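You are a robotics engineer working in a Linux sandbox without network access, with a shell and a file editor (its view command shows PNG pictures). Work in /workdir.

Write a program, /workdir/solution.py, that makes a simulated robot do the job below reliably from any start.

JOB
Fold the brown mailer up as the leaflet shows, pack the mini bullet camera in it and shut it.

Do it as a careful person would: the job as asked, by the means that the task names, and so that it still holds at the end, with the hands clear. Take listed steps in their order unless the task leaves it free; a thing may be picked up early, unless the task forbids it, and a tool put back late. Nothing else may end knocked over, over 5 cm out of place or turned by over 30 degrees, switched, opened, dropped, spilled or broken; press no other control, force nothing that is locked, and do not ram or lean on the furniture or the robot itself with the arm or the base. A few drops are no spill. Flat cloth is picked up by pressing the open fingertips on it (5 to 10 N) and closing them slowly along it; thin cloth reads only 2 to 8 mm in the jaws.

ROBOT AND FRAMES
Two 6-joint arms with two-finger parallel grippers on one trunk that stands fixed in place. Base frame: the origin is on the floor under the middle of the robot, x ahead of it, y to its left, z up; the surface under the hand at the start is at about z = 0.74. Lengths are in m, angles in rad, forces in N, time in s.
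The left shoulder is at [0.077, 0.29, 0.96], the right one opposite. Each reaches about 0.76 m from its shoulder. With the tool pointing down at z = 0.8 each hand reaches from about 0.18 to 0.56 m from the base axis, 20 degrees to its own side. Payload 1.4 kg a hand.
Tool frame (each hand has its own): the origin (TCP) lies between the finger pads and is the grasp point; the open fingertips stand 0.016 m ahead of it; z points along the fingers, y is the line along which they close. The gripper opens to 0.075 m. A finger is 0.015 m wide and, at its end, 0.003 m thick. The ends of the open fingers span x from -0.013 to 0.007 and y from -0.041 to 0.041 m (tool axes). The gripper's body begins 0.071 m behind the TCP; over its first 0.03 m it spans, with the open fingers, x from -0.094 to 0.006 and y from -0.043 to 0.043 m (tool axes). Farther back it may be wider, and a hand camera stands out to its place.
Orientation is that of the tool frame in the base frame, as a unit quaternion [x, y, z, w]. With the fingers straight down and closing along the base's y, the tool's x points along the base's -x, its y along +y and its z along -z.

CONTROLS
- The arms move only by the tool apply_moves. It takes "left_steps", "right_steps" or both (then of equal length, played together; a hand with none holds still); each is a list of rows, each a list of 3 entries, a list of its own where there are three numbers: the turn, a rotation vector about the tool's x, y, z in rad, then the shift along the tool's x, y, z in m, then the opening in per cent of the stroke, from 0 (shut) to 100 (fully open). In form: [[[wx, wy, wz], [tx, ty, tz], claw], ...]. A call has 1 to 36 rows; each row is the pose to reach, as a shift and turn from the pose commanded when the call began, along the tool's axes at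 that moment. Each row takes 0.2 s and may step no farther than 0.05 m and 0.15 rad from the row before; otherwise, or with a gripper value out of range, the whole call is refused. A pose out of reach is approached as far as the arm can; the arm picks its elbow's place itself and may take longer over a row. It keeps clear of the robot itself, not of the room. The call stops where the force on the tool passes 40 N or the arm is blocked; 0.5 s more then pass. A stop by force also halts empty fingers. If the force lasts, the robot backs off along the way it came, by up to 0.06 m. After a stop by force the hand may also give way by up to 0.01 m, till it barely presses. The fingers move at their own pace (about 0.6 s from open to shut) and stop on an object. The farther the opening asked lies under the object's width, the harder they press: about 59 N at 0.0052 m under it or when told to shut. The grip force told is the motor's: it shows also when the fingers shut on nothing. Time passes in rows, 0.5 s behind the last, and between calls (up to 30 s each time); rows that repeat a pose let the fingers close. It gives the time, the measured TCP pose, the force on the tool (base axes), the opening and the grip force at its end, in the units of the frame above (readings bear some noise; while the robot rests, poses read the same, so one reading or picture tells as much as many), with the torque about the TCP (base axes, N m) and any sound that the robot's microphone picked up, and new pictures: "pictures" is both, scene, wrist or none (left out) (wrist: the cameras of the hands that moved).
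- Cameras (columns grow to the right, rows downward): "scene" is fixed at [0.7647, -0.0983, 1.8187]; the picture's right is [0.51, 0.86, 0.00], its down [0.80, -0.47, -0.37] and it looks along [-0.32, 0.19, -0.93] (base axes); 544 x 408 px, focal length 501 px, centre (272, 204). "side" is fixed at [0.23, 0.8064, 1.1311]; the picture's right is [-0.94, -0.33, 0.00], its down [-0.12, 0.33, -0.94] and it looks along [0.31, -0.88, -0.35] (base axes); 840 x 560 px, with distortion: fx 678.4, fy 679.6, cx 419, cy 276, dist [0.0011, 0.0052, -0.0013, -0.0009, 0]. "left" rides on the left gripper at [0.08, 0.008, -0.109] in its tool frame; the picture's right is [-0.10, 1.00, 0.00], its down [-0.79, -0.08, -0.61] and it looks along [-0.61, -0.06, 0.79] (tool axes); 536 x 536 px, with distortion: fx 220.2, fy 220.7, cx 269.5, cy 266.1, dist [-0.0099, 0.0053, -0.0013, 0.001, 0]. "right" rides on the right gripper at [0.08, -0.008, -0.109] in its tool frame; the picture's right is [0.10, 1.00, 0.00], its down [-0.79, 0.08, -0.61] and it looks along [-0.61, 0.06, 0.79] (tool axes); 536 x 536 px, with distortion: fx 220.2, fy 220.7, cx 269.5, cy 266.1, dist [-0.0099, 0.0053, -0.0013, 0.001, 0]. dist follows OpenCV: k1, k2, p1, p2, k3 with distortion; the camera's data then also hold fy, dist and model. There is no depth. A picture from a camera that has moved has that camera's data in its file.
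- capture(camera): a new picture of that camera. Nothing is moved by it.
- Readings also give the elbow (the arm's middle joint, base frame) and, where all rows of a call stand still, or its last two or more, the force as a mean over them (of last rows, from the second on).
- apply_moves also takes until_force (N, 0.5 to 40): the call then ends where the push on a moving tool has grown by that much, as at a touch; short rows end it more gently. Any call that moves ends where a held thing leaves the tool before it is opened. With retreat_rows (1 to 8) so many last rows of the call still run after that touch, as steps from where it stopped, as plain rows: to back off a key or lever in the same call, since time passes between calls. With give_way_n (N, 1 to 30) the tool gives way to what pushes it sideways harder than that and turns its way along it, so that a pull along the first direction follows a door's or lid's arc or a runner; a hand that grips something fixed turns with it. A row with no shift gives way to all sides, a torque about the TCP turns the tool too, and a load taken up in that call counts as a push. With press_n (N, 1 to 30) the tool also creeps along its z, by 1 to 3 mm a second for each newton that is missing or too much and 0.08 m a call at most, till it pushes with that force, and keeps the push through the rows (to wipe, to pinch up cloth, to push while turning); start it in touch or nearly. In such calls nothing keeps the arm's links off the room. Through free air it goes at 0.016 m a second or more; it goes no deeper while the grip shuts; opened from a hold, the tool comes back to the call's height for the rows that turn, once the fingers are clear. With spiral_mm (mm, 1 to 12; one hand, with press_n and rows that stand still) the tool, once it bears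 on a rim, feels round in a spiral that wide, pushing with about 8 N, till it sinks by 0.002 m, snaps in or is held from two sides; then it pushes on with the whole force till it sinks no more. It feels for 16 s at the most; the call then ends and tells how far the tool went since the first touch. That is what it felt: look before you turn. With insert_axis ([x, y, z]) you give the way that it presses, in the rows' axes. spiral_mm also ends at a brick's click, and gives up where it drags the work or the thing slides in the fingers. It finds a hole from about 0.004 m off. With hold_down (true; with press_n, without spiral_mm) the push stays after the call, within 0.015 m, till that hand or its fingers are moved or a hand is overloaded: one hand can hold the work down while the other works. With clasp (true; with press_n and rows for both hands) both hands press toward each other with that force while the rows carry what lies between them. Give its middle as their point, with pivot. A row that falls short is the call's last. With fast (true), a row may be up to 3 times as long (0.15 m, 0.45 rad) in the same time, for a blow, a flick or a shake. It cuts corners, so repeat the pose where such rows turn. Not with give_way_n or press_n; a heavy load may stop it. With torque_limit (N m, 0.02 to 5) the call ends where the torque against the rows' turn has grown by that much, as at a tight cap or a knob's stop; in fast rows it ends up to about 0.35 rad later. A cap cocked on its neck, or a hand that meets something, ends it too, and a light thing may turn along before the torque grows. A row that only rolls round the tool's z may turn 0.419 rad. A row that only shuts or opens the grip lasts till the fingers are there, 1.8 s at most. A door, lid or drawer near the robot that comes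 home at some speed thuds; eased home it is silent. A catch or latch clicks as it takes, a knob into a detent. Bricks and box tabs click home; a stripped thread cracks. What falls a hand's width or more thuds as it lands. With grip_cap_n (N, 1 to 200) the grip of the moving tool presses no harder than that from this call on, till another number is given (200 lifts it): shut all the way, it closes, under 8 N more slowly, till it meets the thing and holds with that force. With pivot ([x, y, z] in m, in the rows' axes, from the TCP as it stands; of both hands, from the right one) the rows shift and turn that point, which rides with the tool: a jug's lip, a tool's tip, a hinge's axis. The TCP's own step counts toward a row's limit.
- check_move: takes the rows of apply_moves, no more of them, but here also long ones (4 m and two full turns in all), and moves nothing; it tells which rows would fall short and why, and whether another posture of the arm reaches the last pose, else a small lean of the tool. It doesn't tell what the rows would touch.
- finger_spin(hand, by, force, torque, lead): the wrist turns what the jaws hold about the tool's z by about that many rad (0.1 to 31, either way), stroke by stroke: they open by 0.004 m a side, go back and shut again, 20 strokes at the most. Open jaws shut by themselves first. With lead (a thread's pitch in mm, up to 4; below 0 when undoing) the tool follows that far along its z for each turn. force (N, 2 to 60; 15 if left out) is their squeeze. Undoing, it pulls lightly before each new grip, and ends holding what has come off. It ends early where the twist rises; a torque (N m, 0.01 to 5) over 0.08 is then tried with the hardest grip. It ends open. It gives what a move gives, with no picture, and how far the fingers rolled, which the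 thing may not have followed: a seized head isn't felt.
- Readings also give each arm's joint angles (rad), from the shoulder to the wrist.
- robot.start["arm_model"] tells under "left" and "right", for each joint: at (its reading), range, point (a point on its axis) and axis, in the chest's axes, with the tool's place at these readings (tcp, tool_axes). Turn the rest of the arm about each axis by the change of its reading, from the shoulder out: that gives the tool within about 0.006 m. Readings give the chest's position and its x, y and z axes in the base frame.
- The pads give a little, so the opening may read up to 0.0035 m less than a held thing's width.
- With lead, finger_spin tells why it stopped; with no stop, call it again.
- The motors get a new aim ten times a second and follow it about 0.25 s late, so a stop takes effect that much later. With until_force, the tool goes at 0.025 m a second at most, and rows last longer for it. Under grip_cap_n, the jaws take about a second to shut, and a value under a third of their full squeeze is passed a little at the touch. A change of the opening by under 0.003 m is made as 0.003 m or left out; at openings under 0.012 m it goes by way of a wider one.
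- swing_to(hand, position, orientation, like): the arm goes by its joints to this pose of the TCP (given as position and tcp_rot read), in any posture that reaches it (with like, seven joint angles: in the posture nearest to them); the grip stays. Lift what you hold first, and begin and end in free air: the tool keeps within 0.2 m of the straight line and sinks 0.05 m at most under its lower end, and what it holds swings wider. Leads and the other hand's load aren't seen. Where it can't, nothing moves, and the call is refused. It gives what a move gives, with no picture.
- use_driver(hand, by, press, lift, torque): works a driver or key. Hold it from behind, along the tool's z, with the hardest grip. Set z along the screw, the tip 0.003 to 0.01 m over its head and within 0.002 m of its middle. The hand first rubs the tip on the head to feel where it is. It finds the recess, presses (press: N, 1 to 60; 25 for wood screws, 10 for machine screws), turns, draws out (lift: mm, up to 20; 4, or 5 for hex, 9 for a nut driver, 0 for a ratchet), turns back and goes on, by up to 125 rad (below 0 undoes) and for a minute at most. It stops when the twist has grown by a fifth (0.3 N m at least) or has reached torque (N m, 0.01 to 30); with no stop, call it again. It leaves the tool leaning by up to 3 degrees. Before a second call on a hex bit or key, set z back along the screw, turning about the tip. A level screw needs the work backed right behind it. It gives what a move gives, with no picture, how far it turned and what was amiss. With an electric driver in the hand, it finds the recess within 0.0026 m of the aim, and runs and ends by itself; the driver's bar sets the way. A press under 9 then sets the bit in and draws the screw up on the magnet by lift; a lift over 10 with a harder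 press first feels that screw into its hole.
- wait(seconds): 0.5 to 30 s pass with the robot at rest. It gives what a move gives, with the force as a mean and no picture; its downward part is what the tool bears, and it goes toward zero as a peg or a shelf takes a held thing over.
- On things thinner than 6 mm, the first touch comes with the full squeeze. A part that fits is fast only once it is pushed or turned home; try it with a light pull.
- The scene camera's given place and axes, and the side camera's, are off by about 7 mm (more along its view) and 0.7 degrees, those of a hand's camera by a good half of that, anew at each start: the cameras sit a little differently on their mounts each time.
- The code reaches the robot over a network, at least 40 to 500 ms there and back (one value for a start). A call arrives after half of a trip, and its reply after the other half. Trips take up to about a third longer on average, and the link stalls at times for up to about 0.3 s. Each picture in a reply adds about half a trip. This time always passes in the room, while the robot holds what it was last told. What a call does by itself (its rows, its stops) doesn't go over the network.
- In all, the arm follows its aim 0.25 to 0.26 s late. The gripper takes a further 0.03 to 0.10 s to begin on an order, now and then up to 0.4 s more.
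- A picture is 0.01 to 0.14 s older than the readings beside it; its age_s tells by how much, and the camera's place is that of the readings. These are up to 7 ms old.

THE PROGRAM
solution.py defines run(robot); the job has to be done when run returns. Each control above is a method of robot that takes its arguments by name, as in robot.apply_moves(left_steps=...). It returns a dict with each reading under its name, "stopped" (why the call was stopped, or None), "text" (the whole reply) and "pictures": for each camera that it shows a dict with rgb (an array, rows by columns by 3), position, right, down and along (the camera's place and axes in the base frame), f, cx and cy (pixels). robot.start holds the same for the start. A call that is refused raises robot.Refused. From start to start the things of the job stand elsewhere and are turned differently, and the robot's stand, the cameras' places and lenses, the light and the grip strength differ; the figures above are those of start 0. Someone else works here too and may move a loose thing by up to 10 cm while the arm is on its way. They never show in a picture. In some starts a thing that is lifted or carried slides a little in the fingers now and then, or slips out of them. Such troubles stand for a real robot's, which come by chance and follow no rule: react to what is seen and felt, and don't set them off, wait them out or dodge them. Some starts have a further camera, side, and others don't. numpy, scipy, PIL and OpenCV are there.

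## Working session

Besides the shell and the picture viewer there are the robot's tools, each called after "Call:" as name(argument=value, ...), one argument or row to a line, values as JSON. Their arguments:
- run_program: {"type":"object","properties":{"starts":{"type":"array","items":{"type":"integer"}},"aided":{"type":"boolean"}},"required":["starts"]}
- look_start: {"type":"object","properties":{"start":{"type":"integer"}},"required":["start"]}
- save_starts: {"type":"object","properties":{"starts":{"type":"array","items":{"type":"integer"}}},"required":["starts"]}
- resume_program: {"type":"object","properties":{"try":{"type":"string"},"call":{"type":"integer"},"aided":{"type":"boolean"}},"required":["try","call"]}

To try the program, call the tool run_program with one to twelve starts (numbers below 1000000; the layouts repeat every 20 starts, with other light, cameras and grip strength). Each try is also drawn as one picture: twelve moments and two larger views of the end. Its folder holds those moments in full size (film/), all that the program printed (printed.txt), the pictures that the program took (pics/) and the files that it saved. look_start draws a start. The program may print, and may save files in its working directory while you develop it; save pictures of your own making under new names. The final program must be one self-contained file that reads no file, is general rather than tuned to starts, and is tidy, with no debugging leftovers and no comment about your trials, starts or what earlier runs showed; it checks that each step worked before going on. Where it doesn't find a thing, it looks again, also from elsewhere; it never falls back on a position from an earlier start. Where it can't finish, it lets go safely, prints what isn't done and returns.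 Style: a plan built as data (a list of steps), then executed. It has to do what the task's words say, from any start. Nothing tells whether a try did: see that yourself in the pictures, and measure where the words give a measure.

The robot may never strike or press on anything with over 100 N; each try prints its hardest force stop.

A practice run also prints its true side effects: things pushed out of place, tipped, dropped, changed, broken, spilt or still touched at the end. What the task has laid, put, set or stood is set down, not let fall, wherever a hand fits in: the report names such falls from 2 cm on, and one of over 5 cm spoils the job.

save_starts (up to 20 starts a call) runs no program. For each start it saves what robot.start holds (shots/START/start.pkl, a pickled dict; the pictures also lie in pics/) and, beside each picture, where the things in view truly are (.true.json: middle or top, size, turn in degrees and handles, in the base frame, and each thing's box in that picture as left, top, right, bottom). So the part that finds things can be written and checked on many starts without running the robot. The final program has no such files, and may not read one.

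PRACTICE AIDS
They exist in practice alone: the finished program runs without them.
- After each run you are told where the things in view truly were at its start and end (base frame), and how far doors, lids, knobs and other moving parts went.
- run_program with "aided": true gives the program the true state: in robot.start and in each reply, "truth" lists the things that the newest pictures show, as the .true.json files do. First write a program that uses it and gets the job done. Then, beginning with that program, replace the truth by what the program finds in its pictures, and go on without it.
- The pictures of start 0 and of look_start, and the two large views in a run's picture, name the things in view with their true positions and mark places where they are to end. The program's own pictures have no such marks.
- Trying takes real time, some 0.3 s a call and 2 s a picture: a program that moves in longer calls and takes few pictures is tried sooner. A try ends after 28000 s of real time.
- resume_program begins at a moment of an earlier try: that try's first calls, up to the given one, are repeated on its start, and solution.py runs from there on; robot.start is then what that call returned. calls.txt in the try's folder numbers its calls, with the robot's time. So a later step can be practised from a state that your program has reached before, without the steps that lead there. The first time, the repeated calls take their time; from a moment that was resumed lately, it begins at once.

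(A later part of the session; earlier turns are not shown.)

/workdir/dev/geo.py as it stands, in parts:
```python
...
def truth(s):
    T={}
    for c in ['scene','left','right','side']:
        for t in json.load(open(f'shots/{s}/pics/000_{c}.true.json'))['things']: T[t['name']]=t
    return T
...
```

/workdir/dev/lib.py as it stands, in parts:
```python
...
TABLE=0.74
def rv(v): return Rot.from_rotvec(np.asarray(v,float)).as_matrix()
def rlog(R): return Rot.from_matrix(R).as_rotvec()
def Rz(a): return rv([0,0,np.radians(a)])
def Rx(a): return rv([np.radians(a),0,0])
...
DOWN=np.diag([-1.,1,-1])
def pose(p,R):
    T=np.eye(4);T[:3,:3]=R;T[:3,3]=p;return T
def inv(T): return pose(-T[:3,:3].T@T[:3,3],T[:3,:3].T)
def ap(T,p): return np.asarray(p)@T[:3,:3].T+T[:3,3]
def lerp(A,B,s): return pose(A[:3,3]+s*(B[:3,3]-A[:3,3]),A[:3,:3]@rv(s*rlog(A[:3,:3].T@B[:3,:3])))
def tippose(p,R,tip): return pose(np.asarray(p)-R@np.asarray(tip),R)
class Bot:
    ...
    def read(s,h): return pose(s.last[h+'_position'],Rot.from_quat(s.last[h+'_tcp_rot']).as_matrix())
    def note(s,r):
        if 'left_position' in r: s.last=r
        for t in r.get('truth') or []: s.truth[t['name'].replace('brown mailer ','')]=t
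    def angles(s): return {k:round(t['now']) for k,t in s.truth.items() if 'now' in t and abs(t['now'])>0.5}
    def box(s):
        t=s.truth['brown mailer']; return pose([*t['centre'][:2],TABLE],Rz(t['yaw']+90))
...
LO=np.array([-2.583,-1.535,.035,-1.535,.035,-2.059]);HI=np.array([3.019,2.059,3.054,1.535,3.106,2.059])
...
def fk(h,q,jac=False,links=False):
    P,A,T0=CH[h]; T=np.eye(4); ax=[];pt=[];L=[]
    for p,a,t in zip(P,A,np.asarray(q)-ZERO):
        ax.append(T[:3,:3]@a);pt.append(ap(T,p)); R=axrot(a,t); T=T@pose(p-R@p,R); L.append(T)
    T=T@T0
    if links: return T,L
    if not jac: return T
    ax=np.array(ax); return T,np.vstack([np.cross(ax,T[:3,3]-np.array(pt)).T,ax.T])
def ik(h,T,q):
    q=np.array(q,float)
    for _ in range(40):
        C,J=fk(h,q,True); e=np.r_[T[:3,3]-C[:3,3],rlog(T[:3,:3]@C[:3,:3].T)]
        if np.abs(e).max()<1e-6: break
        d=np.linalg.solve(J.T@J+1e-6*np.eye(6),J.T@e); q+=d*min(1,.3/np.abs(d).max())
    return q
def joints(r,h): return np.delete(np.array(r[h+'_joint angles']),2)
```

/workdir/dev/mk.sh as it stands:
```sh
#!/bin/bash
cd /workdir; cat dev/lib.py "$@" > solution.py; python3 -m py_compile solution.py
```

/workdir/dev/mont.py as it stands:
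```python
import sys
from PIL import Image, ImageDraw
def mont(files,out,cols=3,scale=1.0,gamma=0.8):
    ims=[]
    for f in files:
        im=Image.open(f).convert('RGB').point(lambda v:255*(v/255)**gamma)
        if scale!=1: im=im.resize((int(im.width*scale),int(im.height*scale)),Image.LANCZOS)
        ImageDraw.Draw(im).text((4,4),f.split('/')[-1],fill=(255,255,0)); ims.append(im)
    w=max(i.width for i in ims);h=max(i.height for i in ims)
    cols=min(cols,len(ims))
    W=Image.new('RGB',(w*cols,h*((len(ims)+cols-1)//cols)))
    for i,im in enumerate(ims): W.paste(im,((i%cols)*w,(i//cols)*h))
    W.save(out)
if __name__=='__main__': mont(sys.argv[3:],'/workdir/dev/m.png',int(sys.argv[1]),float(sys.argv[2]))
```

```bash
cd /workdir; python3 - <<'E'
import sys; sys.path.insert(0,'/workdir/dev')
from lib import *
for s in (0,4):
    st,L=pickle.load(open(f'runs/004_start{s}/log.pkl','rb'))
    for i,(h,prev,T,r) in enumerate(L):
        x=[l for l in r['text'].split('\n') if not l.startswith(('left_','right_','t:','chest')) and 'joints allow' not in l]
        if x: print(s,i,h,T[:3,3],r[h+'_position'],ik(h,T,joints(r,h)),joints(r,h),x, [k for k in r if not k.startswith(('left_','right_','chest'))])
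E
```

```text
0 0 left [0.4403 0.0558 0.7986] [0.417, 0.0676, 0.8347] [ 0.6808  1.5382  0.079   1.8061  1.6613 -0.9084] [ 0.653  1.159  0.679  1.538  1.606 -0.646] ['left hand out of reach, approached as far as the arm can: row 12 (row 12: joint 4 at its end (1 is at the shoulder); short by 0.009 m and 0.052 rad)'] ['stopped', 'text', 't', 'left hand out of reach, approached as far as the arm can', "left joints allow a turn about the tool's z of", 'truth', 'pictures']
0 42 right [0.4125 0.0834 0.8659] [0.4096, 0.0624, 0.8621] [0.7059 1.2754 0.297  1.5001 1.4002 0.9336] [0.682 1.278 0.297 1.529 1.408 0.902] ['right hand out of reach, approached as far as the arm can: row 17 (row 17: joint 4 at its end (1 is at the shoulder); short by 0.017 m and 0.017 rad)'] ['stopped', 'text', 't', 'right hand out of reach, approached as far as the arm can', "right joints allow a turn about the tool's z of", 'truth', 'pictures']
0 53 right [0.4883 0.0914 0.8094] [0.482, 0.0718, 0.8181] [0.6966 1.3653 0.316  1.1422 1.4752 0.2197] [0.682 1.342 0.316 1.159 1.489 0.208] ["right hand out of reach, approached as far as the arm can: row 1 (row 1: the arm can't take that pose from this posture; short by 0.008 m and 0.017 rad)"] ['stopped', 'text', 't', 'right hand out of reach, approached as far as the arm can', "right joints allow a turn about the tool's z of", 'truth', 'pictures']
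0 57 right [0.4434 0.0224 0.8154] [0.4087, 0.0331, 0.8216] [ 0.7174  1.3914  0.309   1.63    1.5601 -0.239 ] [ 0.735  1.339  0.309  1.492  1.491 -0.005] ['right hand out of reach, approached as far as the arm can: row 7 (row 7: joint 4 at its end (1 is at the shoulder); short by 0.011 m and 0.07 rad)'] ['stopped', 'text', 't', 'right hand out of reach, approached as far as the arm can', "right joints allow a turn about the tool's z of", 'truth', 'pictures']
0 69 right [0.4595 0.1409 0.8241] [0.3917, 0.0803, 0.8627] [0.8753 1.3627 0.339  1.5492 1.7582 0.2103] [0.902 1.236 0.339 1.501 1.925 0.92 ] ['right hand out of reach, approached as far as the arm can: row 4 (row 4: joint 4 at its end (1 is at the shoulder); short by 0.014 m and 0.105 rad)'] ['stopped', 'text', 't', 'right hand out of reach, approached as far as the arm can', "right joints allow a turn about the tool's z of", 'truth', 'pictures']
0 71 right [0.4505 0.1354 0.8221] [0.3921, 0.0793, 0.8617] [0.8977 1.3765 0.323  1.5583 1.806  0.1632] [0.904 1.246 0.323 1.506 1.932 0.895] ['right hand out of reach, approached as far as the arm can: row 1 (row 1: joint 4 at its end (1 is at the shoulder); short by 0.01 m and 0.052 rad)'] ['stopped', 'text', 't', 'right hand out of reach, approached as far as the arm can', "right joints allow a turn about the tool's z of", 'truth', 'pictures']
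4 42 right [0.348  0.1518 0.8659] [0.3504, 0.1336, 0.8783] [0.8824 1.2856 0.281  1.4824 1.4117 1.0766] [0.86  1.251 0.281 1.494 1.421 1.047] ['right hand out of reach, approached as far as the arm can: row 19 (row 19: joint 4 at its end (1 is at the shoulder); short by 0.02 m and 0.0 rad)'] ['stopped', 'text', 't', 'right hand out of reach, approached as far as the arm can', "right joints allow a turn about the tool's z of", 'truth', 'pictures']
4 45 right [0.2853 0.1942 0.8606] [0.3286, 0.1301, 0.8687] [ 1.2094  1.6368 -0.4743  1.6061  1.605  -0.7602] [0.908 1.255 0.304 1.484 1.415 0.684] ['right hand out of reach, approached as far as the arm can: row 4 (row 4: joint 4 at its end (1 is at the shoulder); short by 0.003 m and 0.052 rad)'] ['stopped', 'text', 't', 'right hand out of reach, approached as far as the arm can', "right joints allow a turn about the tool's z of", 'truth', 'pictures']
4 54 right [0.2894 0.1881 0.8228] [0.2583, 0.0299, 0.7987] [1.0977 0.8038 1.3968 0.4065 1.6411 0.7501] [0.846 0.52  1.99  0.571 1.381 2.047] ['right hand out of reach, approached as far as the arm can: row 1 (row 1: joint 6 at its end (1 is at the shoulder); short by 0.016 m and 0.035 rad)'] ['stopped', 'text', 't', 'right hand out of reach, approached as far as the arm can', "right joints allow a turn about the tool's z of", 'truth', 'pictures']
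4 57 right [0.3811 0.0919 0.8154] [0.1758, -0.0584, 0.7973] [ 0.8811  1.3266  0.446   1.5659  1.5259 -0.0969] [0.552 0.654 2.246 0.55  0.771 0.991] ["right hand out of reach, approached as far as the arm can: row 9 (row 9: the arm would meet the robot's body; short by 0.01 m and 0.07 rad)"] ['stopped', 'text', 't', 'right hand out of reach, approached as far as the arm can', "right joints allow a turn about the tool's z of", 'truth', 'pictures']
4 59 right [0.3863 0.081  0.8123] [0.177, -0.0639, 0.8001] [ 0.8545  1.3275  0.446   1.5459  1.5231 -0.0682] [0.529 0.653 2.246 0.585 0.773 0.991] ["right hand out of reach, approached as far as the arm can: row 1 (row 1: the arm would meet the robot's body; short by 0.015 m and 0.035 rad)"] ['stopped', 'text', 't', 'right hand out of reach, approached as far as the arm can', "right joints allow a turn about the tool's z of", 'truth', 'pictures']
4 60 right [0.3317 0.084  0.7967] [0.1777, -0.0623, 0.8023] [0.9818 1.3839 0.432  1.6293 1.6449 0.0059] [0.532 0.653 2.232 0.604 0.77  0.984] ["right hand out of reach, approached as far as the arm can: row 1 (row 1: the arm would meet the robot's body; short by 0.025 m and 0.087 rad)"] ['stopped', 'text', 't', 'right hand out of reach, approached as far as the arm can', "right joints allow a turn about the tool's z of", 'truth', 'pictures']
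4 61 right [0.3208 0.0782 0.802 ] [0.1777, -0.0623, 0.8023] [0.9883 1.3676 0.432  1.6245 1.631  0.0077] [0.532 0.653 2.232 0.604 0.77  0.984] ["right hand out of reach, approached as far as the arm can: row 1 (row 1: the arm would meet the robot's body; short by 0.013 m and 0.017 rad)"] ['stopped', 'text', 't', 'right hand out of reach, approached as far as the arm can', "right joints allow a turn about the tool's z of", 'truth', 'pictures']
4 62 right [0.3263 0.0775 0.7965] [0.1778, -0.0622, 0.8023] [0.9804 1.3761 0.432  1.6077 1.6405 0.0144] [0.532 0.653 2.232 0.604 0.77  0.984] ["right hand out of reach, approached as far as the arm can: row 1 (row 1: the arm would meet the robot's body; short by 0.008 m and 0.017 rad)"] ['stopped', 'text', 't', 'right hand out of reach, approached as far as the arm can', "right joints allow a turn about the tool's z of", 'truth', 'pictures']
4 77 right [0.3289 0.2577 0.8249] [0.3507, -0.0756, 0.7552] [0.9902 1.2872 0.5028 1.1277 1.2932 0.983 ] [0.321 0.66  2.255 0.068 1.012 2.049] ['right hand out of reach, approached as far as the arm can: row 1 (row 1: joint 6 at its end (1 is at the shoulder); short by 0.004 m and 0.017 rad)'] ['stopped', 'text', 't', 'right hand out of reach, approached as far as the arm can', "right joints allow a turn about the tool's z of", 'truth', 'pictures']
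```

```bash
cd /workdir; cat > dev/vis.py <<'E'
def project(cam,P):
    """P in camera axes"""
    z=np.maximum(P[...,2],1e-3); x=P[...,0]/z; y=P[...,1]/z
    if 'dist' in cam:
        k1,k2,p1,p2,k3=cam['dist']; r=np.minimum(x*x+y*y,4); g=1+r*(k1+r*(k2+r*k3))
        x,y=x*g+2*p1*x*y+p2*(r+2*x*x), y*g+p1*(r+2*y*y)+2*p2*x*y
    return np.stack([cam['f']*x+cam['cx'],cam.get('fy',cam['f'])*y+cam['cy']],-1)
def campose(cam):
    return pose(cam['position'],Rot.from_matrix(np.array([cam['right'],cam['down'],cam['along']]).T).as_matrix())
def sample(img,px):
    px=np.asarray(px,'f4'); sh=px.shape[:-1]; p=px.reshape(-1,1,2) if px.ndim==2 else px
    o=cv2.remap(img,p[...,0],p[...,1],cv2.INTER_LINEAR,borderMode=cv2.BORDER_REPLICATE); return o.reshape(sh+img.shape[2:])
E
cat > dev/a4.py <<'E'
import sys; sys.path.insert(0,'/workdir/dev')
from lib import *
exec(open('/workdir/dev/vis.py').read())
from scipy.optimize import least_squares
half=np.array([(-101,0),(-104,7),(-112,10),(-112,90),(-110,90),(-110,113),(-95,137.5),(-60,137.5),(-57,135),(-57,125),(-55,125),(-55,140),(-55,151),(-50.5,152),(-47,213),(47,213),(50.5,152),(55,151),(55,125),(57,125),(57,135),(60,137.5),(95,137.5),(110,113),(112,90),(118,100),(135,118),(160,131),(193,131),(210,83),(217,82),(217,78),(250,77),(262,72),(267,60),(267,0)])/1000
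poly=np.vstack([half,half[::-1][1:-1]*[1,-1]])
def edgepts(poly,ds=.004):
    P=[];N=[]
    for a,b in zip(poly,np.roll(poly,-1,0)):
        L=np.linalg.norm(b-a)
        if L<.012: continue
        for t in np.arange(.003,L-.003,ds): P.append(a+(b-a)*t/L); N.append(np.array([-(b-a)[1],(b-a)[0]])/L)
    return np.c_[P,np.full(len(P),.0028)],np.c_[N,np.zeros(len(P))]
EP,EN=edgepts(poly)
def feat(rgb):
    f=cv2.GaussianBlur(rgb.astype('f4'),(0,0),.7)+8; return np.log(f[...,0]/f[...,2]),f.mean(2)
def fit(cam,X,radii=(25,15,8,4,3),EP=EP,EN=EN):
    ch,lum=feat(cam['rgb']); H,W=ch.shape
    dark=cv2.dilate((cv2.morphologyEx((lum<70).astype('u1'),cv2.MORPH_OPEN,np.ones((5,5)))),np.ones((7,7)))
    for R in radii:
        p=project(cam,ap(X,EP)); t=project(cam,ap(X,EP+np.cross(EN,[0,0,1])*.001))-p; n=project(cam,ap(X,EP+EN*.001))-p
        nn=np.c_[t[:,1],-t[:,0]]; nn/=np.linalg.norm(nn,axis=1)[:,None]; nn*=np.sign((nn*n).sum(1))[:,None]
        s=np.arange(-R-2,R+2.01,.5); Q=p[:,None]+s[:,None]*nn[:,None]
        c=sample(ch,Q); g=c[:,:-4]-c[:,4:]; g[sample(dark.astype('f4'),Q)[:,2:-2]>0]=0
        k=g[:,1:-1].argmax(1)+1; i=np.arange(len(k)); a,b_,c_=g[i,k-1],g[i,k],g[i,k+1]
        d=s[2:-2][k]+.25*(a-c_)/np.minimum(a-2*b_+c_,-1e-6).clip(None,-1e-6)
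        ok=(b_>.06)&(p[:,0]>3)&(p[:,0]<W-4)&(p[:,1]>3)&(p[:,1]<H-4)&(np.abs(d)<R)
        q=p+d[:,None]*nn
        f=lambda x:np.r_[((project(cam,ap(pose(x[:3],rv(x[3:]))@X,EP[ok]))-q[ok])*nn[ok]).sum(1),x*[20,20,20,5,5,5]]
        r=least_squares(f,np.zeros(6),loss='cauchy',f_scale=max(R/5,.6)); X=pose(r.x[:3],rv(r.x[3:]))@X
    return X,ok.sum(),np.median(np.abs(r.fun[:-6]))
if __name__=='__main__':
  acc=0;wt=0;out=[]
  U,V=np.meshgrid(np.linspace(.28,-.12,1201),np.linspace(.23,-.23,1381),indexing='ij'); G=np.stack([U,V,U*0+.0028],-1)
  for s in (0,4):
    st,L=pickle.load(open(f'runs/004_start{s}/log.pkl','rb'))
    t=[t for t in st['truth'] if t['name']=='brown mailer'][0]; B=pose([*t['centre'][:2],TABLE],Rz(t['yaw']+90))
    for h,prev,T,r in L:
        if h not in r.get('pictures',{}): continue
        cam=r['pictures'][h]; C=campose(cam); X,n,e=fit(cam,inv(C)@B)
        Ct=B@inv(X); Tr=fk(h,joints(r,h)); Tt=Ct@inv(C)@Tr; D=inv(Tr)@Tt
        print(s,h,n,'%.2f'%e,'dp',np.round((Tt[:3,3]-Tr[:3,3])*1000,1),'tool',np.round(D[:3,3]*1000,1),np.round(np.degrees(rlog(D[:3,:3])),1))
        if e<.45 and n>100:
            out.append((s,h,r,B,X))
            Pc=ap(X,G); px=project(cam,Pc); im=sample(cam['rgb'].astype('f4'),px)
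            ch,lum=feat(cam['rgb']); ok=sample(cv2.erode((cv2.morphologyEx((lum>70).astype('u1'),cv2.MORPH_CLOSE,np.ones((7,7)))),np.ones((9,9))).astype('f4'),px)
            w=ok*((px>2)&(px<533)).all(-1)*(Pc[...,2]>.02)*(abs(inv(X)[2,3])/np.linalg.norm(Pc,axis=-1)**3)**3
            acc=acc+im*w[...,None]; wt=wt+w
  pickle.dump(out,open('dev/fits.pkl','wb'))
  im=(acc/(wt[...,None]+1e-9)).clip(0,255).astype('u1'); cv2.imwrite('dev/ortho.png',im[...,::-1])
E
python3 dev/a4.py
```

```text
0 left 127 0.30 dp [-4.5 -3.1 -3.5] tool [-2.6 -4.8  3.7] [-2.2 -1.8 -1.7]
0 left 140 0.28 dp [-6.5 -6.2 -6.4] tool [-3.2 -9.3  5.1] [-1.5 -2.6 -2.1]
0 left 284 0.38 dp [ -6.4 -11.4  -2.8] tool [ -0.  -13.3  -1.2] [-0.7 -2.3 -2.3]
0 left 233 0.33 dp [-1.7 -7.7  2.1] tool [ 4.7 -6.1 -2.7] [ 1.8 -1.2 -2.1]
0 left 246 0.37 dp [ -4.  -10.5  -2.6] tool [  0.1 -11.2   2.9] [-0.8 -2.9 -1.8]
0 left 160 0.37 dp [  2.1 -10.8  -4.3] tool [  6.  -10.1   0.5] [ 1.9 -0.7 -2.6]
0 left 249 0.40 dp [-7.2 -7.1 -4.3] tool [-5.6 -9.3 -1.9] [-1.  -1.2 -3.2]
0 left 205 0.38 dp [-5.8 -5.5 -2.5] tool [ 1.2 -8.2  0.8] [-0.6 -2.5 -1.6]
0 left 213 0.28 dp [ -0.  -10.5   0.7] tool [ 6.1 -8.6  0.2] [ 1.3 -1.9 -1.3]
0 left 266 0.31 dp [-4.7 -7.5  0.8] tool [-0.6 -8.9  0.5] [-1.7 -2.2 -1.6]
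0 left 183 0.32 dp [-3.3 -6.9 -2.6] tool [ 5.1 -6.2 -0.9] [ 1.4 -1.9 -2.6]
0 left 217 0.30 dp [-7.5 -5.6 -3.1] tool [-0.1 -9.8 -1.3] [-1.3 -1.9 -2.5]
0 left 259 0.33 dp [-7.3 -6.1  2.7] tool [-2.9 -7.3 -6. ] [-1.9 -2.  -1.7]
0 left 271 0.41 dp [ 0.7 -5.1  1.6] tool [ 4.1 -3.5  0. ] [ 2.1 -0.8 -0.1]
0 right 267 0.52 dp [ 6.2  7.6 19.6] tool [ -2.4  11.2 -18.7] [-3.8 -2.6 -2.5]
0 right 153 0.24 dp [ 0.9 -4.6  3.1] tool [ 3.8 -0.2 -4.1] [-0.5 -0.3 -2.4]
0 right 243 0.37 dp [-4.6  0.8  4.3] tool [ 2.8  2.9 -4.9] [-0.8 -0.7 -1.7]
0 right 181 0.50 dp [-4.4 -2.8  3.9] tool [ 3.9  0.3 -5.2] [-0.8 -1.1 -2.4]
0 right 215 0.29 dp [-4.  -4.6  0.8] tool [ 4.3 -2.6 -3.5] [-1.  -0.2 -2.5]
0 right 237 0.38 dp [ 6.4  7.5 15. ] tool [ -9.8   2.4 -14.9] [-0.8 -3.7 -2.1]
0 right 209 0.42 dp [-0.8  0.8  2.3] tool [ 0.3  1.  -2.3] [-1.  -0.8 -1.3]
0 right 153 0.26 dp [-1.4 -8.8 -1. ] tool [ 8.4 -0.6 -2.9] [-1.4 -0.5 -2.7]
0 right 241 0.31 dp [-7.7  4.3 -1.6] tool [ 8.4  0.9 -2.9] [-1.3  0.6 -1.4]
0 right 218 0.35 dp [-5.7  4.4  2. ] tool [ 4.8  3.7 -4.4] [-1.4 -0.2 -1.5]
0 right 243 0.32 dp [-2.4 -0.5 -0.9] tool [2.5 0.6 0.5] [-0.8 -0.1 -1.4]
0 right 204 0.35 dp [-8.2 -5.9  1.9] tool [ 1.1 -6.6 -7.8] [-1.4  1.8 -2.8]
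0 right 153 0.49 dp [ -2.1 -11.2 -32.8] tool [20.4  9.9 26.3] [ 3.4 -2.5 -4.1]
0 right 225 0.27 dp [-6.1 -2.1 -1.9] tool [ 5.2 -1.3 -4.1] [-1.7  0.1 -2.5]
4 left 111 0.22 dp [-6.7 -2.4 -3.1] tool [-3.1 -6.1  3.6] [-3.1 -0.4 -2.4]
4 left 110 0.23 dp [-4.6 -4.  -2. ] tool [-3.  -5.5  1.2] [-2.2 -0.6 -2.1]
4 left 255 0.41 dp [-3.7 -9.5 -1.1] tool [-4.  -9.4 -1. ] [-2.  -1.4 -2.2]
4 left 190 0.40 dp [ 5.5 -6.   2. ] tool [-3.  -7.6  1.7] [ 0.9 -2.4 -2.2]
4 left 248 0.40 dp [-0.9 -9.5 -3.1] tool [-4.9 -8.3  2.7] [-2.1 -1.9 -2.1]
4 left 102 0.29 dp [ 5.7 -5.8 -7.7] tool [ -2.2 -10.4   3.7] [ 1.4 -2.3 -2.5]
4 left 236 0.35 dp [-6.1 -5.2 -3.1] tool [-5.6 -6.3 -1.5] [-2.2 -0.3 -3.2]
4 left 141 0.32 dp [ -5.  -10.4  -3.4] tool [ -5.5 -10.6   1.6] [-2.4 -1.  -2.4]
4 left 160 0.36 dp [ 3.9 -6.9 -2.3] tool [-1.3 -7.7  2.5] [-0.3 -2.6 -1.7]
4 left 249 0.40 dp [-2.7 -4.7 -0.7] tool [-1.7 -4.9  1.8] [-2.7 -0.8 -1.7]
4 left 157 0.34 dp [ 0.2 -5.4 -0.7] tool [-0.3 -5.4 -0.5] [ 0.4 -2.5 -2.5]
4 left 154 0.38 dp [-5.  -6.1 -1.4] tool [-3.8 -6.8 -1.8] [-2.  -0.5 -2.3]
4 left 229 0.34 dp [-5.  -4.3  1.7] tool [-3.3 -5.1 -3.1] [-2.1 -0.5 -1.5]
4 left 255 0.36 dp [ 5.2 -3.9 -3.4] tool [-2.  -5.9  4. ] [ 0.7 -2.6 -0.9]
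4 right 269 0.44 dp [-1.8  4.7  4.8] tool [ 2.9  5.1 -3.8] [-0.1  0.   1.3]
4 right 267 0.50 dp [-3.1  2.7  3. ] tool [ 2.5  3.9 -2.3] [-0.3 -0.2  1.4]
4 right 129 0.27 dp [4.4 1.7 1.3] tool [ 0.   4.2 -2.6] [-0.8  0.8  0.9]
4 right 103 0.30 dp [1.7 4.7 8.2] tool [ 5.3  2.8 -7.4] [0.  2.6 0.9]
4 right 108 0.35 dp [2.5 4.7 7.6] tool [ 4.9  3.9 -6.9] [-0.1  1.5  1.8]
4 right 147 0.38 dp [4.2 7.7 1.6] tool [1.1 8.8 0.5] [-2.2 -0.4 -0.1]
4 right 155 0.36 dp [5.5 6.8 4.1] tool [ 2.2  9.1 -2.4] [-1.9 -0.1  0.4]
4 right 169 0.30 dp [-1.9  2.2  9.6] tool [ 2.7  4.6 -8.5] [-0.3  0.3  1.4]
4 right 0 nan dp [-38.6   9.8  -5.4] tool [  9.7 -25.2  29.9] [2.6 3.9 4.6]
4 right 89 0.28 dp [ 8.3  5.9 12.4] tool [  7.8   8.3 -11.4] [0.4 1.6 2.3]
4 right 295 0.41 dp [3.4 4.7 7.9] tool [ 3.8  7.8 -4.7] [-1.6 -0.7  0.9]
4 right 97 0.50 dp [4.4 0.5 2.6] tool [ 2.5  4.  -2. ] [-0.   4.9  1.2]
4 right 240 0.34 dp [-0.1  8.   3.7] tool [ 1.   8.6 -2.1] [-1.4 -0.6  1.3]
4 right 139 0.43 dp [-2.6  4.2 10.2] tool [ 6.4  3.9 -8.5] [-1.   1.7  1.4]
numpy/_core/fromnumeric.py:3860: RuntimeWarning: Mean of empty slice.
  return _methods._mean(a, axis=axis, dtype=dtype,
numpy/_core/_methods.py:144: RuntimeWarning: invalid value encountered in scalar divide
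  ret = ret.dtype.type(ret / rcount)
```

```bash
cd /workdir; python3 - <<'E'
import sys; sys.path.insert(0,'/workdir/dev')
from a4 import *
im=cv2.imread('dev/ortho.png')
im=cv2.resize(im,None,fx=1.333333,fy=1.333333,interpolation=cv2.INTER_CUBIC)
f=lambda u,v:(int(round((230-v)*4)),int(round((280-u)*4)))
o=im.copy()
for u in range(-120,281,10):
    cv2.line(o,f(u,230),f(u,-230),(255,0,0) if u%50 else (0,0,255),1); cv2.putText(im,str(u),(0,f(u,0)[1]+4),0,.4,(0,0,0))
for v in range(-230,231,10):
    cv2.line(o,f(280,v),f(-120,v),(255,0,0) if v%50 else (0,0,255),1); cv2.putText(im,str(v),(f(0,v)[0]-12,12),0,.4,(0,0,0))
im=cv2.addWeighted(im,.8,o,.2,0)
for p in poly: cv2.circle(im,f(*p*1000),2,(0,160,0),-1)
cv2.imwrite('dev/m.png',im[:,:1100])
E
```

```text
(no output)
```

View /workdir/dev/m.png

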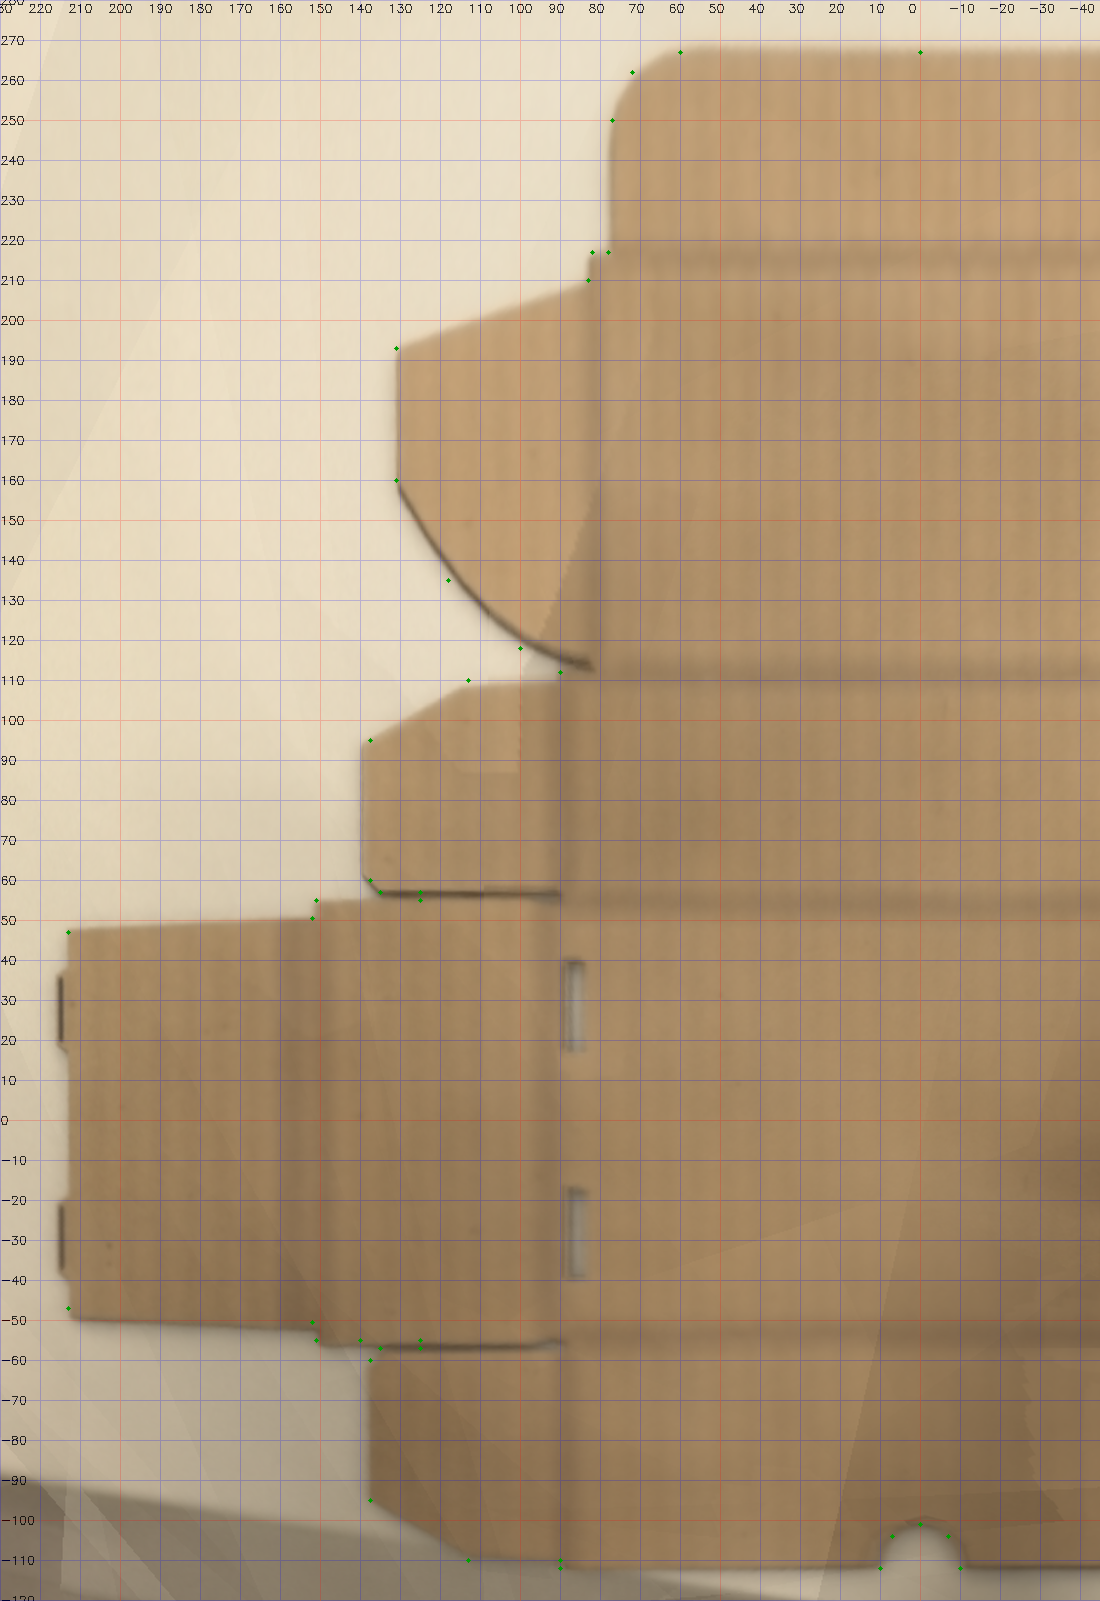

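```bash
cd /workdir; cat > dev/a5.py <<'E'
import sys; sys.path.insert(0,'/workdir/dev')
from a4 import *
F=pickle.load(open('dev/fits.pkl','rb'))
for s in(0,4):
  st,L=pickle.load(open(f'runs/004_start{s}/log.pkl','rb'))
  for h in('left','right'):
    D=[f for f in F if f[0]==s and f[1]==h]
    Ms=[inv(pose(r[h+'_position'],Rot.from_quat(r[h+'_tcp_rot']).as_matrix()))@campose(r['pictures'][h]) for _,_,r,B,X in D]
    M=Ms[0]; print(s,h,len(D),M[:3,3],np.std([m[:3,3] for m in Ms],0))
    Rd=[campose(r['pictures'][h])@inv(M) for _,_,r,B,X in D]
    Q=[ik(h,T,joints(d[2],h)) for T,d in zip(Rd,D)]
    def res(x):
        o=[]
        for q,(_,_,r,B,X) in zip(Q,D):
            T=fk(h,q+x[:6]); Tt=B@pose([*x[12:14],0],rv([0,0,x[14]]))@inv(X)@inv(M@pose(x[6:9],rv(x[9:12])))
            o.append(np.r_[(Tt[:3,3]-T[:3,3])*1000,np.degrees(rlog(Tt[:3,:3]@T[:3,:3].T))*3])
        return np.r_[np.ravel(o),x[:6]/.03,x[6:9]/.003,x[9:12]/.005,x[12:14]/.0004,x[14]/.005]
    r=least_squares(res,np.zeros(15),loss='soft_l1'); print(' dq',np.degrees(r.x[:6]).round(2),'cam',(r.x[6:9]*1000).round(1),np.degrees(r.x[9:12]).round(2),r.x[12:]); R=r.fun[:-15].reshape(-1,6)/[1,1,1,3,3,3]; print(' rms',R.std(0).round(2))
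    if h=='left' and s==0: print(R.round(1))
E
python3 dev/a5.py
```

```text
0 left 14 [ 0.0807  0.0078 -0.1099] [0.0004 0.0003 0.0002]
 dq [ 0.53 -0.51  1.55 -3.38  0.29  1.2 ] cam [-4.7 -1.  -4.1] [-0.12  0.22  0.19] [ 0.0028 -0.0003 -0.0152]
 rms [0.96 2.46 1.76 0.27 0.17 0.41]
[[-1.9  3.1 -1.6  0.2 -0.3 -0. ]
 [-0.8  0.7 -4.2 -0.2 -0.4  0.1]
 [-0.7 -2.1  0.5  0.2 -0.1  0.1]
 [ 0.3  4.2 -1.3  0.1 -0.3 -0.3]
 [ 0.  -1.8  0.2  0.3 -0.5  0.3]
 [-0.1 -0.3  1.1 -0.5  0.   0.8]
 [ 1.3 -1.5 -0.1  0.3 -0.1  0.7]
 [-1.8  3.1 -0.5 -0.2  0.  -0.4]
 [ 0.4 -0.5  1.   0.1 -0.  -0.1]
 [ 0.5 -1.2  2.3  0.4 -0.1  0.5]
 [-1.9  5.6 -0.2 -0.4 -0.3 -0.2]
 [-0.7  0.8 -0.5  0.  -0.  -0. ]
 [ 0.4 -1.5  3.7  0.  -0.2 -0.3]
 [-0.5  3.4  0.2 -0.4 -0.3 -0.7]]
0 right 11 [ 0.08   -0.0065 -0.1081] [0.0006 0.0008 0.0005]
 dq [-0.13 -0.19  1.42 -1.93 -0.68 -1.91] cam [ 0.2  1.7 -7.8] [-0.05  0.31  0.12] [-0.0002 -0.0001 -0.0019]
 rms [2.36 3.22 4.09 0.69 0.65 0.65]
4 left 14 [ 0.0808  0.0075 -0.1099] [0.0003 0.0004 0.0002]
 dq [ 0.86 -0.58  1.73 -3.16  1.38  2.02] cam [-5.1  2.1 -0.8] [-0.09 -0.06 -0.02] [ 0.0005 -0.0001 -0.0121]
 rms [1.43 1.92 1.27 0.38 0.26 0.24]
4 right 10 [ 0.0812 -0.0089 -0.1079] [0.0006 0.0003 0.0003]
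 dq [-0.12  0.16 -0.35 -0.27 -1.03  0.27] cam [ 3.4  3.9 -3.7] [-0.08 -0.09 -0.13] [0.0001 0.     0.0185]
 rms [1.18 1.73 2.64 0.66 0.62 0.22]
```

```bash
cd /workdir
cat >> dev/lib.py <<'E'
BAND=np.array([4,13,9,9,9,5.5])/1000
class Bot2(Bot):
    def __init__(s,robot,dq=None):
        super().__init__(robot)
        s.dq=dq or {h:np.zeros(6) for h in s.cmd}
        s.q={h:ik(h,s.cmd[h],joints(s.last,h)) for h in s.cmd}; s.s={h:np.zeros(6) for h in s.cmd}
        s.aim={h:fk(h,s.q[h]+s.dq[h]) for h in s.cmd}
    def save(s): pickle.dump((s.cmd,s.claw,s.dq,s.q,s.s,s.aim,s.truth,s.n,getattr(s,'B',None)),open('state%d.pkl'%s.n,'wb')); print('saved',s.n)
    def load(s,f): s.cmd,s.claw,s.dq,s.q,s.s,s.aim,s.truth,s.n,s.B=pickle.load(open(f,'rb'))
    def true(s,h): return fk(h,ik(h,s.read(h),joints(s.last,h))+s.dq[h])
    def go(s,step=0.03,turn=0.12,hold=1,show=True,**kw):
        W={h:kw.pop(h) for h in('left','right') if h in kw}
        W={h:[(w if isinstance(w,tuple) else (w,None)) for w in (v if isinstance(v,list) else [v])] for h,v in W.items()}
        cur={h:(s.aim[h],s.claw[h]) for h in W}; rows={h:[] for h in W}
        for i in range(max(map(len,W.values()))):
            nx={}
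            for h in W:
                T,c=W[h][min(i,len(W[h])-1)]; nx[h]=(cur[h][0] if T is None else T,cur[h][1] if c is None else c)
            n=max(max(np.linalg.norm(nx[h][0][:3,3]-cur[h][0][:3,3])/step,np.linalg.norm(rlog(cur[h][0][:3,:3].T@nx[h][0][:3,:3]))/turn,1) for h in W); n=int(np.ceil(n-1e-6))
            for h in W: rows[h]+=[(lerp(cur[h][0],nx[h][0],(k+1)/n),nx[h][1]) for k in range(n)]
            cur=nx
        out={}
        for h in W:
            rows[h]+=[cur[h]]*hold; out[h]=[]
            for T,c in rows[h]:
                q=ik(h,T,s.q[h]+s.dq[h])-s.dq[h]
                s.s[h]=np.clip(s.s[h]+(q-s.q[h])/.002,-1,1); s.q[h]=q; qc=q+BAND*s.s[h]
                if (qc<LO).any() or (qc>HI).any() or qc[2]<.4: raise Exception('reach %s %s %s'%(h,qc,T[:3,3]))
                out[h].append((fk(h,qc),c))
            s.aim[h]=cur[h][0]
        N=len(next(iter(rows.values()))); pics=kw.pop('pictures',None)
        for a in range(0,N,36):
            arg=dict(kw)
            for h in W:
                I=inv(s.cmd[h]); arg[h+'_steps']=[[rlog((I@T)[:3,:3]).tolist(),(I@T)[:3,3].tolist(),float(c)] for T,c in out[h][a:a+36]]
            if pics and a+36>=N: arg['pictures']=pics
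            r=s.r.apply_moves(**arg); s.note(r); s.n+=1
            for h in W: s.cmd[h],s.claw[h]=out[h][a:a+36][-1]
            x=[l for l in r['text'].split('\n') if not l.startswith(('left_','right_','t:','chest')) and 'joints allow' not in l]
            if x: print('NOTE',x)
            if r['stopped'] or 'out of reach' in r['text']: raise Exception('lost command')
        if show:
            for h in W: s.show(h)
        return r
    def show(s,h):
        I=inv(s.B); T=I@s.true(h); C=I@s.aim[h]; tip=[0,0,.016]
        print(s.n,h[0],'tip',np.round(ap(T,tip)*1000,1),'err',np.round((ap(T,tip)-ap(C,tip))*1000,1),'F',np.round(I[:3,:3]@s.last[h+'_contact_force'],1),'w',s.last[h+'_width'],s.angles() if 'truth' in s.last and s.last['truth'] else '')
DQ0={'left':np.radians([.53,-.51,1.55,-3.38,.29,1.2]),'right':np.radians([-.13,-.19,1.42,-1.93,-.68,-1.91])}
def PB(B,u,v,z,yaw=0,R=np.eye(3),tip=(0,0,.016)): return B@tippose(np.array([u,v,z])/1000,R@Rz(yaw)@DOWN,tip)
E
cat > dev/e4.py <<'E'
def run(robot):
    b=Bot2(robot,DQ0); B=b.B=b.box()
    P=lambda *a,**k:PB(b.B,*a,**k)
    b.go(left=P(0,0,40))
    b.go(left=P(0,0,-15),step=.01)
    N=pose([.385,0,TABLE],np.eye(3))
    b.go(left=PB(N,0,0,-15),step=.01)
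    b.go(left=PB(N,0,0,40),pictures='scene'); print(b.truth['brown mailer'])
    b.B=b.box()
    b.go(left=(P(0,60,30,-30),0),right=(P(0,-235,60),0))
    b.go(left=P(0,60,-15,-30),step=.01,pictures='scene'); b.save()
    for name,yaw,R in [('side0',0,Rx(0)),('side12',0,Rx(12)),('x0',-90+30,Rx(0)),('-x',90,Rx(20))]:
        print(name)
        b.go(right=P(0,-235,30,yaw,R))
        b.go(right=P(0,-232,-3,yaw,R),step=.008)
        for v,z in [(-215,-2),(-200,-2),(-200,3),(-200,6),(-200,10),(-198,16)]:
            b.go(right=P(0,v,z,yaw,R),step=.004,pictures='wrist')
        b.go(right=P(0,-235,30,yaw,R))
E
dev/mk.sh dev/e4.py
```

```text
(no output)
```

Call:
run_program(
  starts=[0],
  aided=true,
)

```text
start 0: the program ran to its end; ended at 70 s after 42 calls; force stops 0; side effects: mailer is still touched; picture: runs/005_start0/film.png
truly, at the start (base frame, m): brown mailer middle [0.401, 0.1, 0.741], turned -80.0 degrees; mini bullet camera middle [0.537, -0.235, 0.761], turned 145.0 degrees; brown mailer inside top [0.405, 0.101, 0.743], turned -80.0 degrees; brown mailer front wall middle [0.319, 0.086, 0.741], turned to 0.0 degrees (shut 90.0, open 0.0); brown mailer left front ear middle [0.301, 0.199, 0.741], turned to -0.0 degrees (shut 90.0, open 0.0); brown mailer left outer wall middle [0.38, 0.221, 0.741], turned to -0.0 degrees (shut 90.0, open 0.0); brown mailer right front ear middle [0.339, -0.025, 0.741], turned to -0.0 degrees (shut 90.0, open 0.0); brown mailer left wall top middle [0.375, 0.253, 0.741], turned to 0.0 degrees (shut 90.0, open 0.0); brown mailer back wall middle [0.483, 0.114, 0.741], turned to -0.0 degrees (shut 90.0, open 0.0); brown mailer left inner wall middle [0.369, 0.284, 0.741], turned to 0.0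 degrees (shut 90.0, open 0.0); brown mailer right outer wall middle [0.421, -0.02, 0.741], turned to -0.0 degrees (shut 90.0, open 0.0); brown mailer left back ear middle [0.462, 0.226, 0.741], turned to 0.0 degrees (shut 90.0, open 0.0); brown mailer right wall top middle [0.427, -0.052, 0.741], turned to 0.0 degrees (shut 90.0, open 0.0); brown mailer right back ear middle [0.5, 0.002, 0.741], turned to 0.0 degrees (shut 90.0, open 0.0); brown mailer right inner wall middle [0.432, -0.084, 0.741], turned to 0.0 degrees (shut 90.0, open 0.0); brown mailer lid middle [0.563, 0.128, 0.741], turned to -0.0 degrees (shut 90.0, open 0.0)
truly, at the end (base frame, m): brown mailer middle [0.388, 0.034, 0.741], turned -78.0 degrees; mini bullet camera middle [0.537, -0.235, 0.761], turned 145.0 degrees; brown mailer inside top [0.392, 0.035, 0.743], turned -78.0 degrees; brown mailer left outer wall middle [0.364, 0.154, 0.742], turned to 0.0 degrees (shut 90.0, open 0.0); brown mailer right inner wall middle [0.426, -0.149, 0.742], turned to 0.0 degrees (shut 90.0, open 0.0); brown mailer left wall top middle [0.357, 0.186, 0.742], turned to -0.0 degrees (shut 90.0, open 0.0); brown mailer left front ear middle [0.285, 0.129, 0.742], turned to 0.0 degrees (shut 90.0, open 0.0); brown mailer right wall top middle [0.42, -0.117, 0.742], turned to -0.1 degrees (shut 90.0, open 0.0); brown mailer left back ear middle [0.445, 0.162, 0.742], turned to 0.1 degrees (shut 90.0, open 0.0); brown mailer front wall middle [0.307, 0.018, 0.742], turned to 0.0 degrees (shut 90.0, open 0.0); brown mailer back wall middle [0.47, 0.051, 0.742], turned to 0.0 degrees (shut 90.0, open 0.0); brown mailer left inner wall middle [0.351, 0.217, 0.742], turned to -0.0 degrees (shut 90.0, open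 0.0); brown mailer right outer wall middle [0.413, -0.086, 0.742], turned to 0.0 degrees (shut 90.0, open 0.0); brown mailer right front ear middle [0.331, -0.094, 0.742], turned to 0.0 degrees (shut 90.0, open 0.0); brown mailer right back ear middle [0.491, -0.061, 0.742], turned to 0.0 degrees (shut 90.0, open 0.0); brown mailer left lid wing middle [0.529, 0.169, 0.742], turned to 0.0 degrees (shut 90.0, open 0.0)
truly, parts that move: brown mailer front wall turns from 90 (shut) to 0 (open) degrees: 0 at the start, 0 to 0 on the way, 0 at the end; brown mailer left front ear turns from 90 (shut) to 0 (open) degrees: -0 at the start, -0 to -0 on the way, 0 at the end; brown mailer left outer wall turns from 90 (shut) to 0 (open) degrees: -0 at the start, -0 to -0 on the way, 0 at the end; brown mailer right front ear turns from 90 (shut) to 0 (open) degrees: -0 at the start, -0 to -0 on the way, 0 at the end; brown mailer left wall top turns from 90 (shut) to 0 (open) degrees: 0 at the start, 0 to 0 on the way, -0 at the end; brown mailer back wall turns from 90 (shut) to 0 (open) degrees: -0 at the start, -0 to -0 on the way, 0 at the end; brown mailer left inner wall turns from 90 (shut) to 0 (open) degrees: 0 at the start, 0 to 0 on the way, -0 at the end; brown mailer right outer wall turns from 90 (shut) to 0 (open) degrees: -0 at the start, -0 to 4.5 on the way, 0 at the end
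[-1.3 -2.6 -1.1] w 0.0 {'right outer wall': 2, 'right wall top': 1}
22 r tip [  -3.  -213.2    5.8] err [ -3.  -13.2  -4.2] F [-0.4 -3.2 -2.2] w 0.0 {'right outer wall': 3, 'right wall top': 2, 'right inner wall': 1}
23 r tip [  -2.5 -212.    12.1] err [ -2.5 -14.   -3.9] F [ 0.  -4.1 -0.9] w 0.0 {'right outer wall': 4, 'right wall top': 3, 'right inner wall': 3}
24 r tip [   0.6 -234.8   26.9] err [ 0.6  0.2 -3.1] F [ 0.3  0.6 -1.9] w 0.0 {'right wall top': 1, 'right inner wall': 1}
x0
25 r tip [  -0.4 -235.3   27.2] err [-0.4 -0.3 -2.8] F [ 2.3  0.1 -1.1] w 0.0 {'right wall top': 1, 'right inner wall': 1}
26 r tip [  -2.8 -232.7   -2.8] err [-2.8 -0.7  0.2] F [-0.4 -0.5  1.3] w 0.0 {'right wall top': 1, 'right inner wall': 1}
27 r tip [  -3.1 -219.4   -2.4] err [-3.1 -4.4 -0.4] F [-1.3 -1.3 -0.4] w 0.0 {'right wall top': 1, 'right inner wall': 1}
28 r tip [  -2.7 -218.    -3.7] err [ -2.7 -18.   -1.7] F [-3.  -4.4  2. ] w 0.0 {}
29 r tip [  -2.2 -218.2   -0.7] err [ -2.2 -18.2  -3.7] F [ 2.  -3.4 -1.9] w 0.0 {'right outer wall': 1}
30 r tip [  -2.5 -218.1    1.5] err [ -2.5 -18.1  -4.5] F [-0.1 -3.2 -1.8] w 0.0 {'right outer wall': 2, 'right wall top': 1}
31 r tip [  -1.9 -217.8    4.8] err [ -1.9 -17.8  -5.2] F [ 3.2 -3.4 -2.3] w 0.0 {'right outer wall': 2, 'right wall top': 1, 'right inner wall': 1}
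32 r tip [  -2.1 -217.4   11.7] err [ -2.1 -19.4  -4.3] F [ 0.8 -4.2 -1.3] w 0.0 {'right outer wall': 4, 'right wall top': 3, 'right inner wall': 2}
33 r tip [  -0.8 -239.2   28.3] err [-0.8 -4.2 -1.7] F [-4.1  0.7 -0.9] w 0.0 {'right wall top': 1, 'right inner wall': 1}
-x
34 r tip [  -1.1 -234.5   27.7] err [-1.1  0.5 -2.3] F [ 1.2  0.7 -1.3] w 0.0 {'right wall top': 1, 'right inner wall': 1}
35 r tip [  -0.1 -230.8   -3.1] err [-0.1  1.2 -0.1] F [-0.1 -1.5  3.5] w 0.0 {'right wall top': 1, 'right inner wall': 1}
36 r tip [  -0.8 -219.    -2.4] err [-0.8 -4.  -0.4] F [ 1.5 -1.7 -0.4] w 0.0 {'right wall top': 1, 'right inner wall': 1}
37 r tip [   0.6 -218.1   -2.8] err [  0.6 -18.1  -0.8] F [-0.5 -4.1  0.4] w 0.0 {'right wall top': 1, 'right inner wall': 1}
38 r tip [  -0.2 -204.8    2.7] err [-0.2 -4.8 -0.3] F [ 3.4  1.1 -1.2] w 0.0 {}
39 r tip [   0.3 -202.3    5.2] err [ 0.3 -2.3 -0.8] F [ 2.2  0.1 -2.3] w 0.0 {}
40 r tip [   0.  -202.     8.3] err [ 0.  -2.  -1.7] F [-0.2  0.4 -0.9] w 0.0 {}
41 r tip [   0.5 -200.9   13. ] err [ 0.5 -2.9 -3. ] F [-1.  -0.3 -1.6] w 0.0 {}
42 r tip [  -0.7 -235.9   28.2] err [-0.7 -0.9 -1.8] F [ 0.7  0.4 -1.7] w 0.0 {}
```

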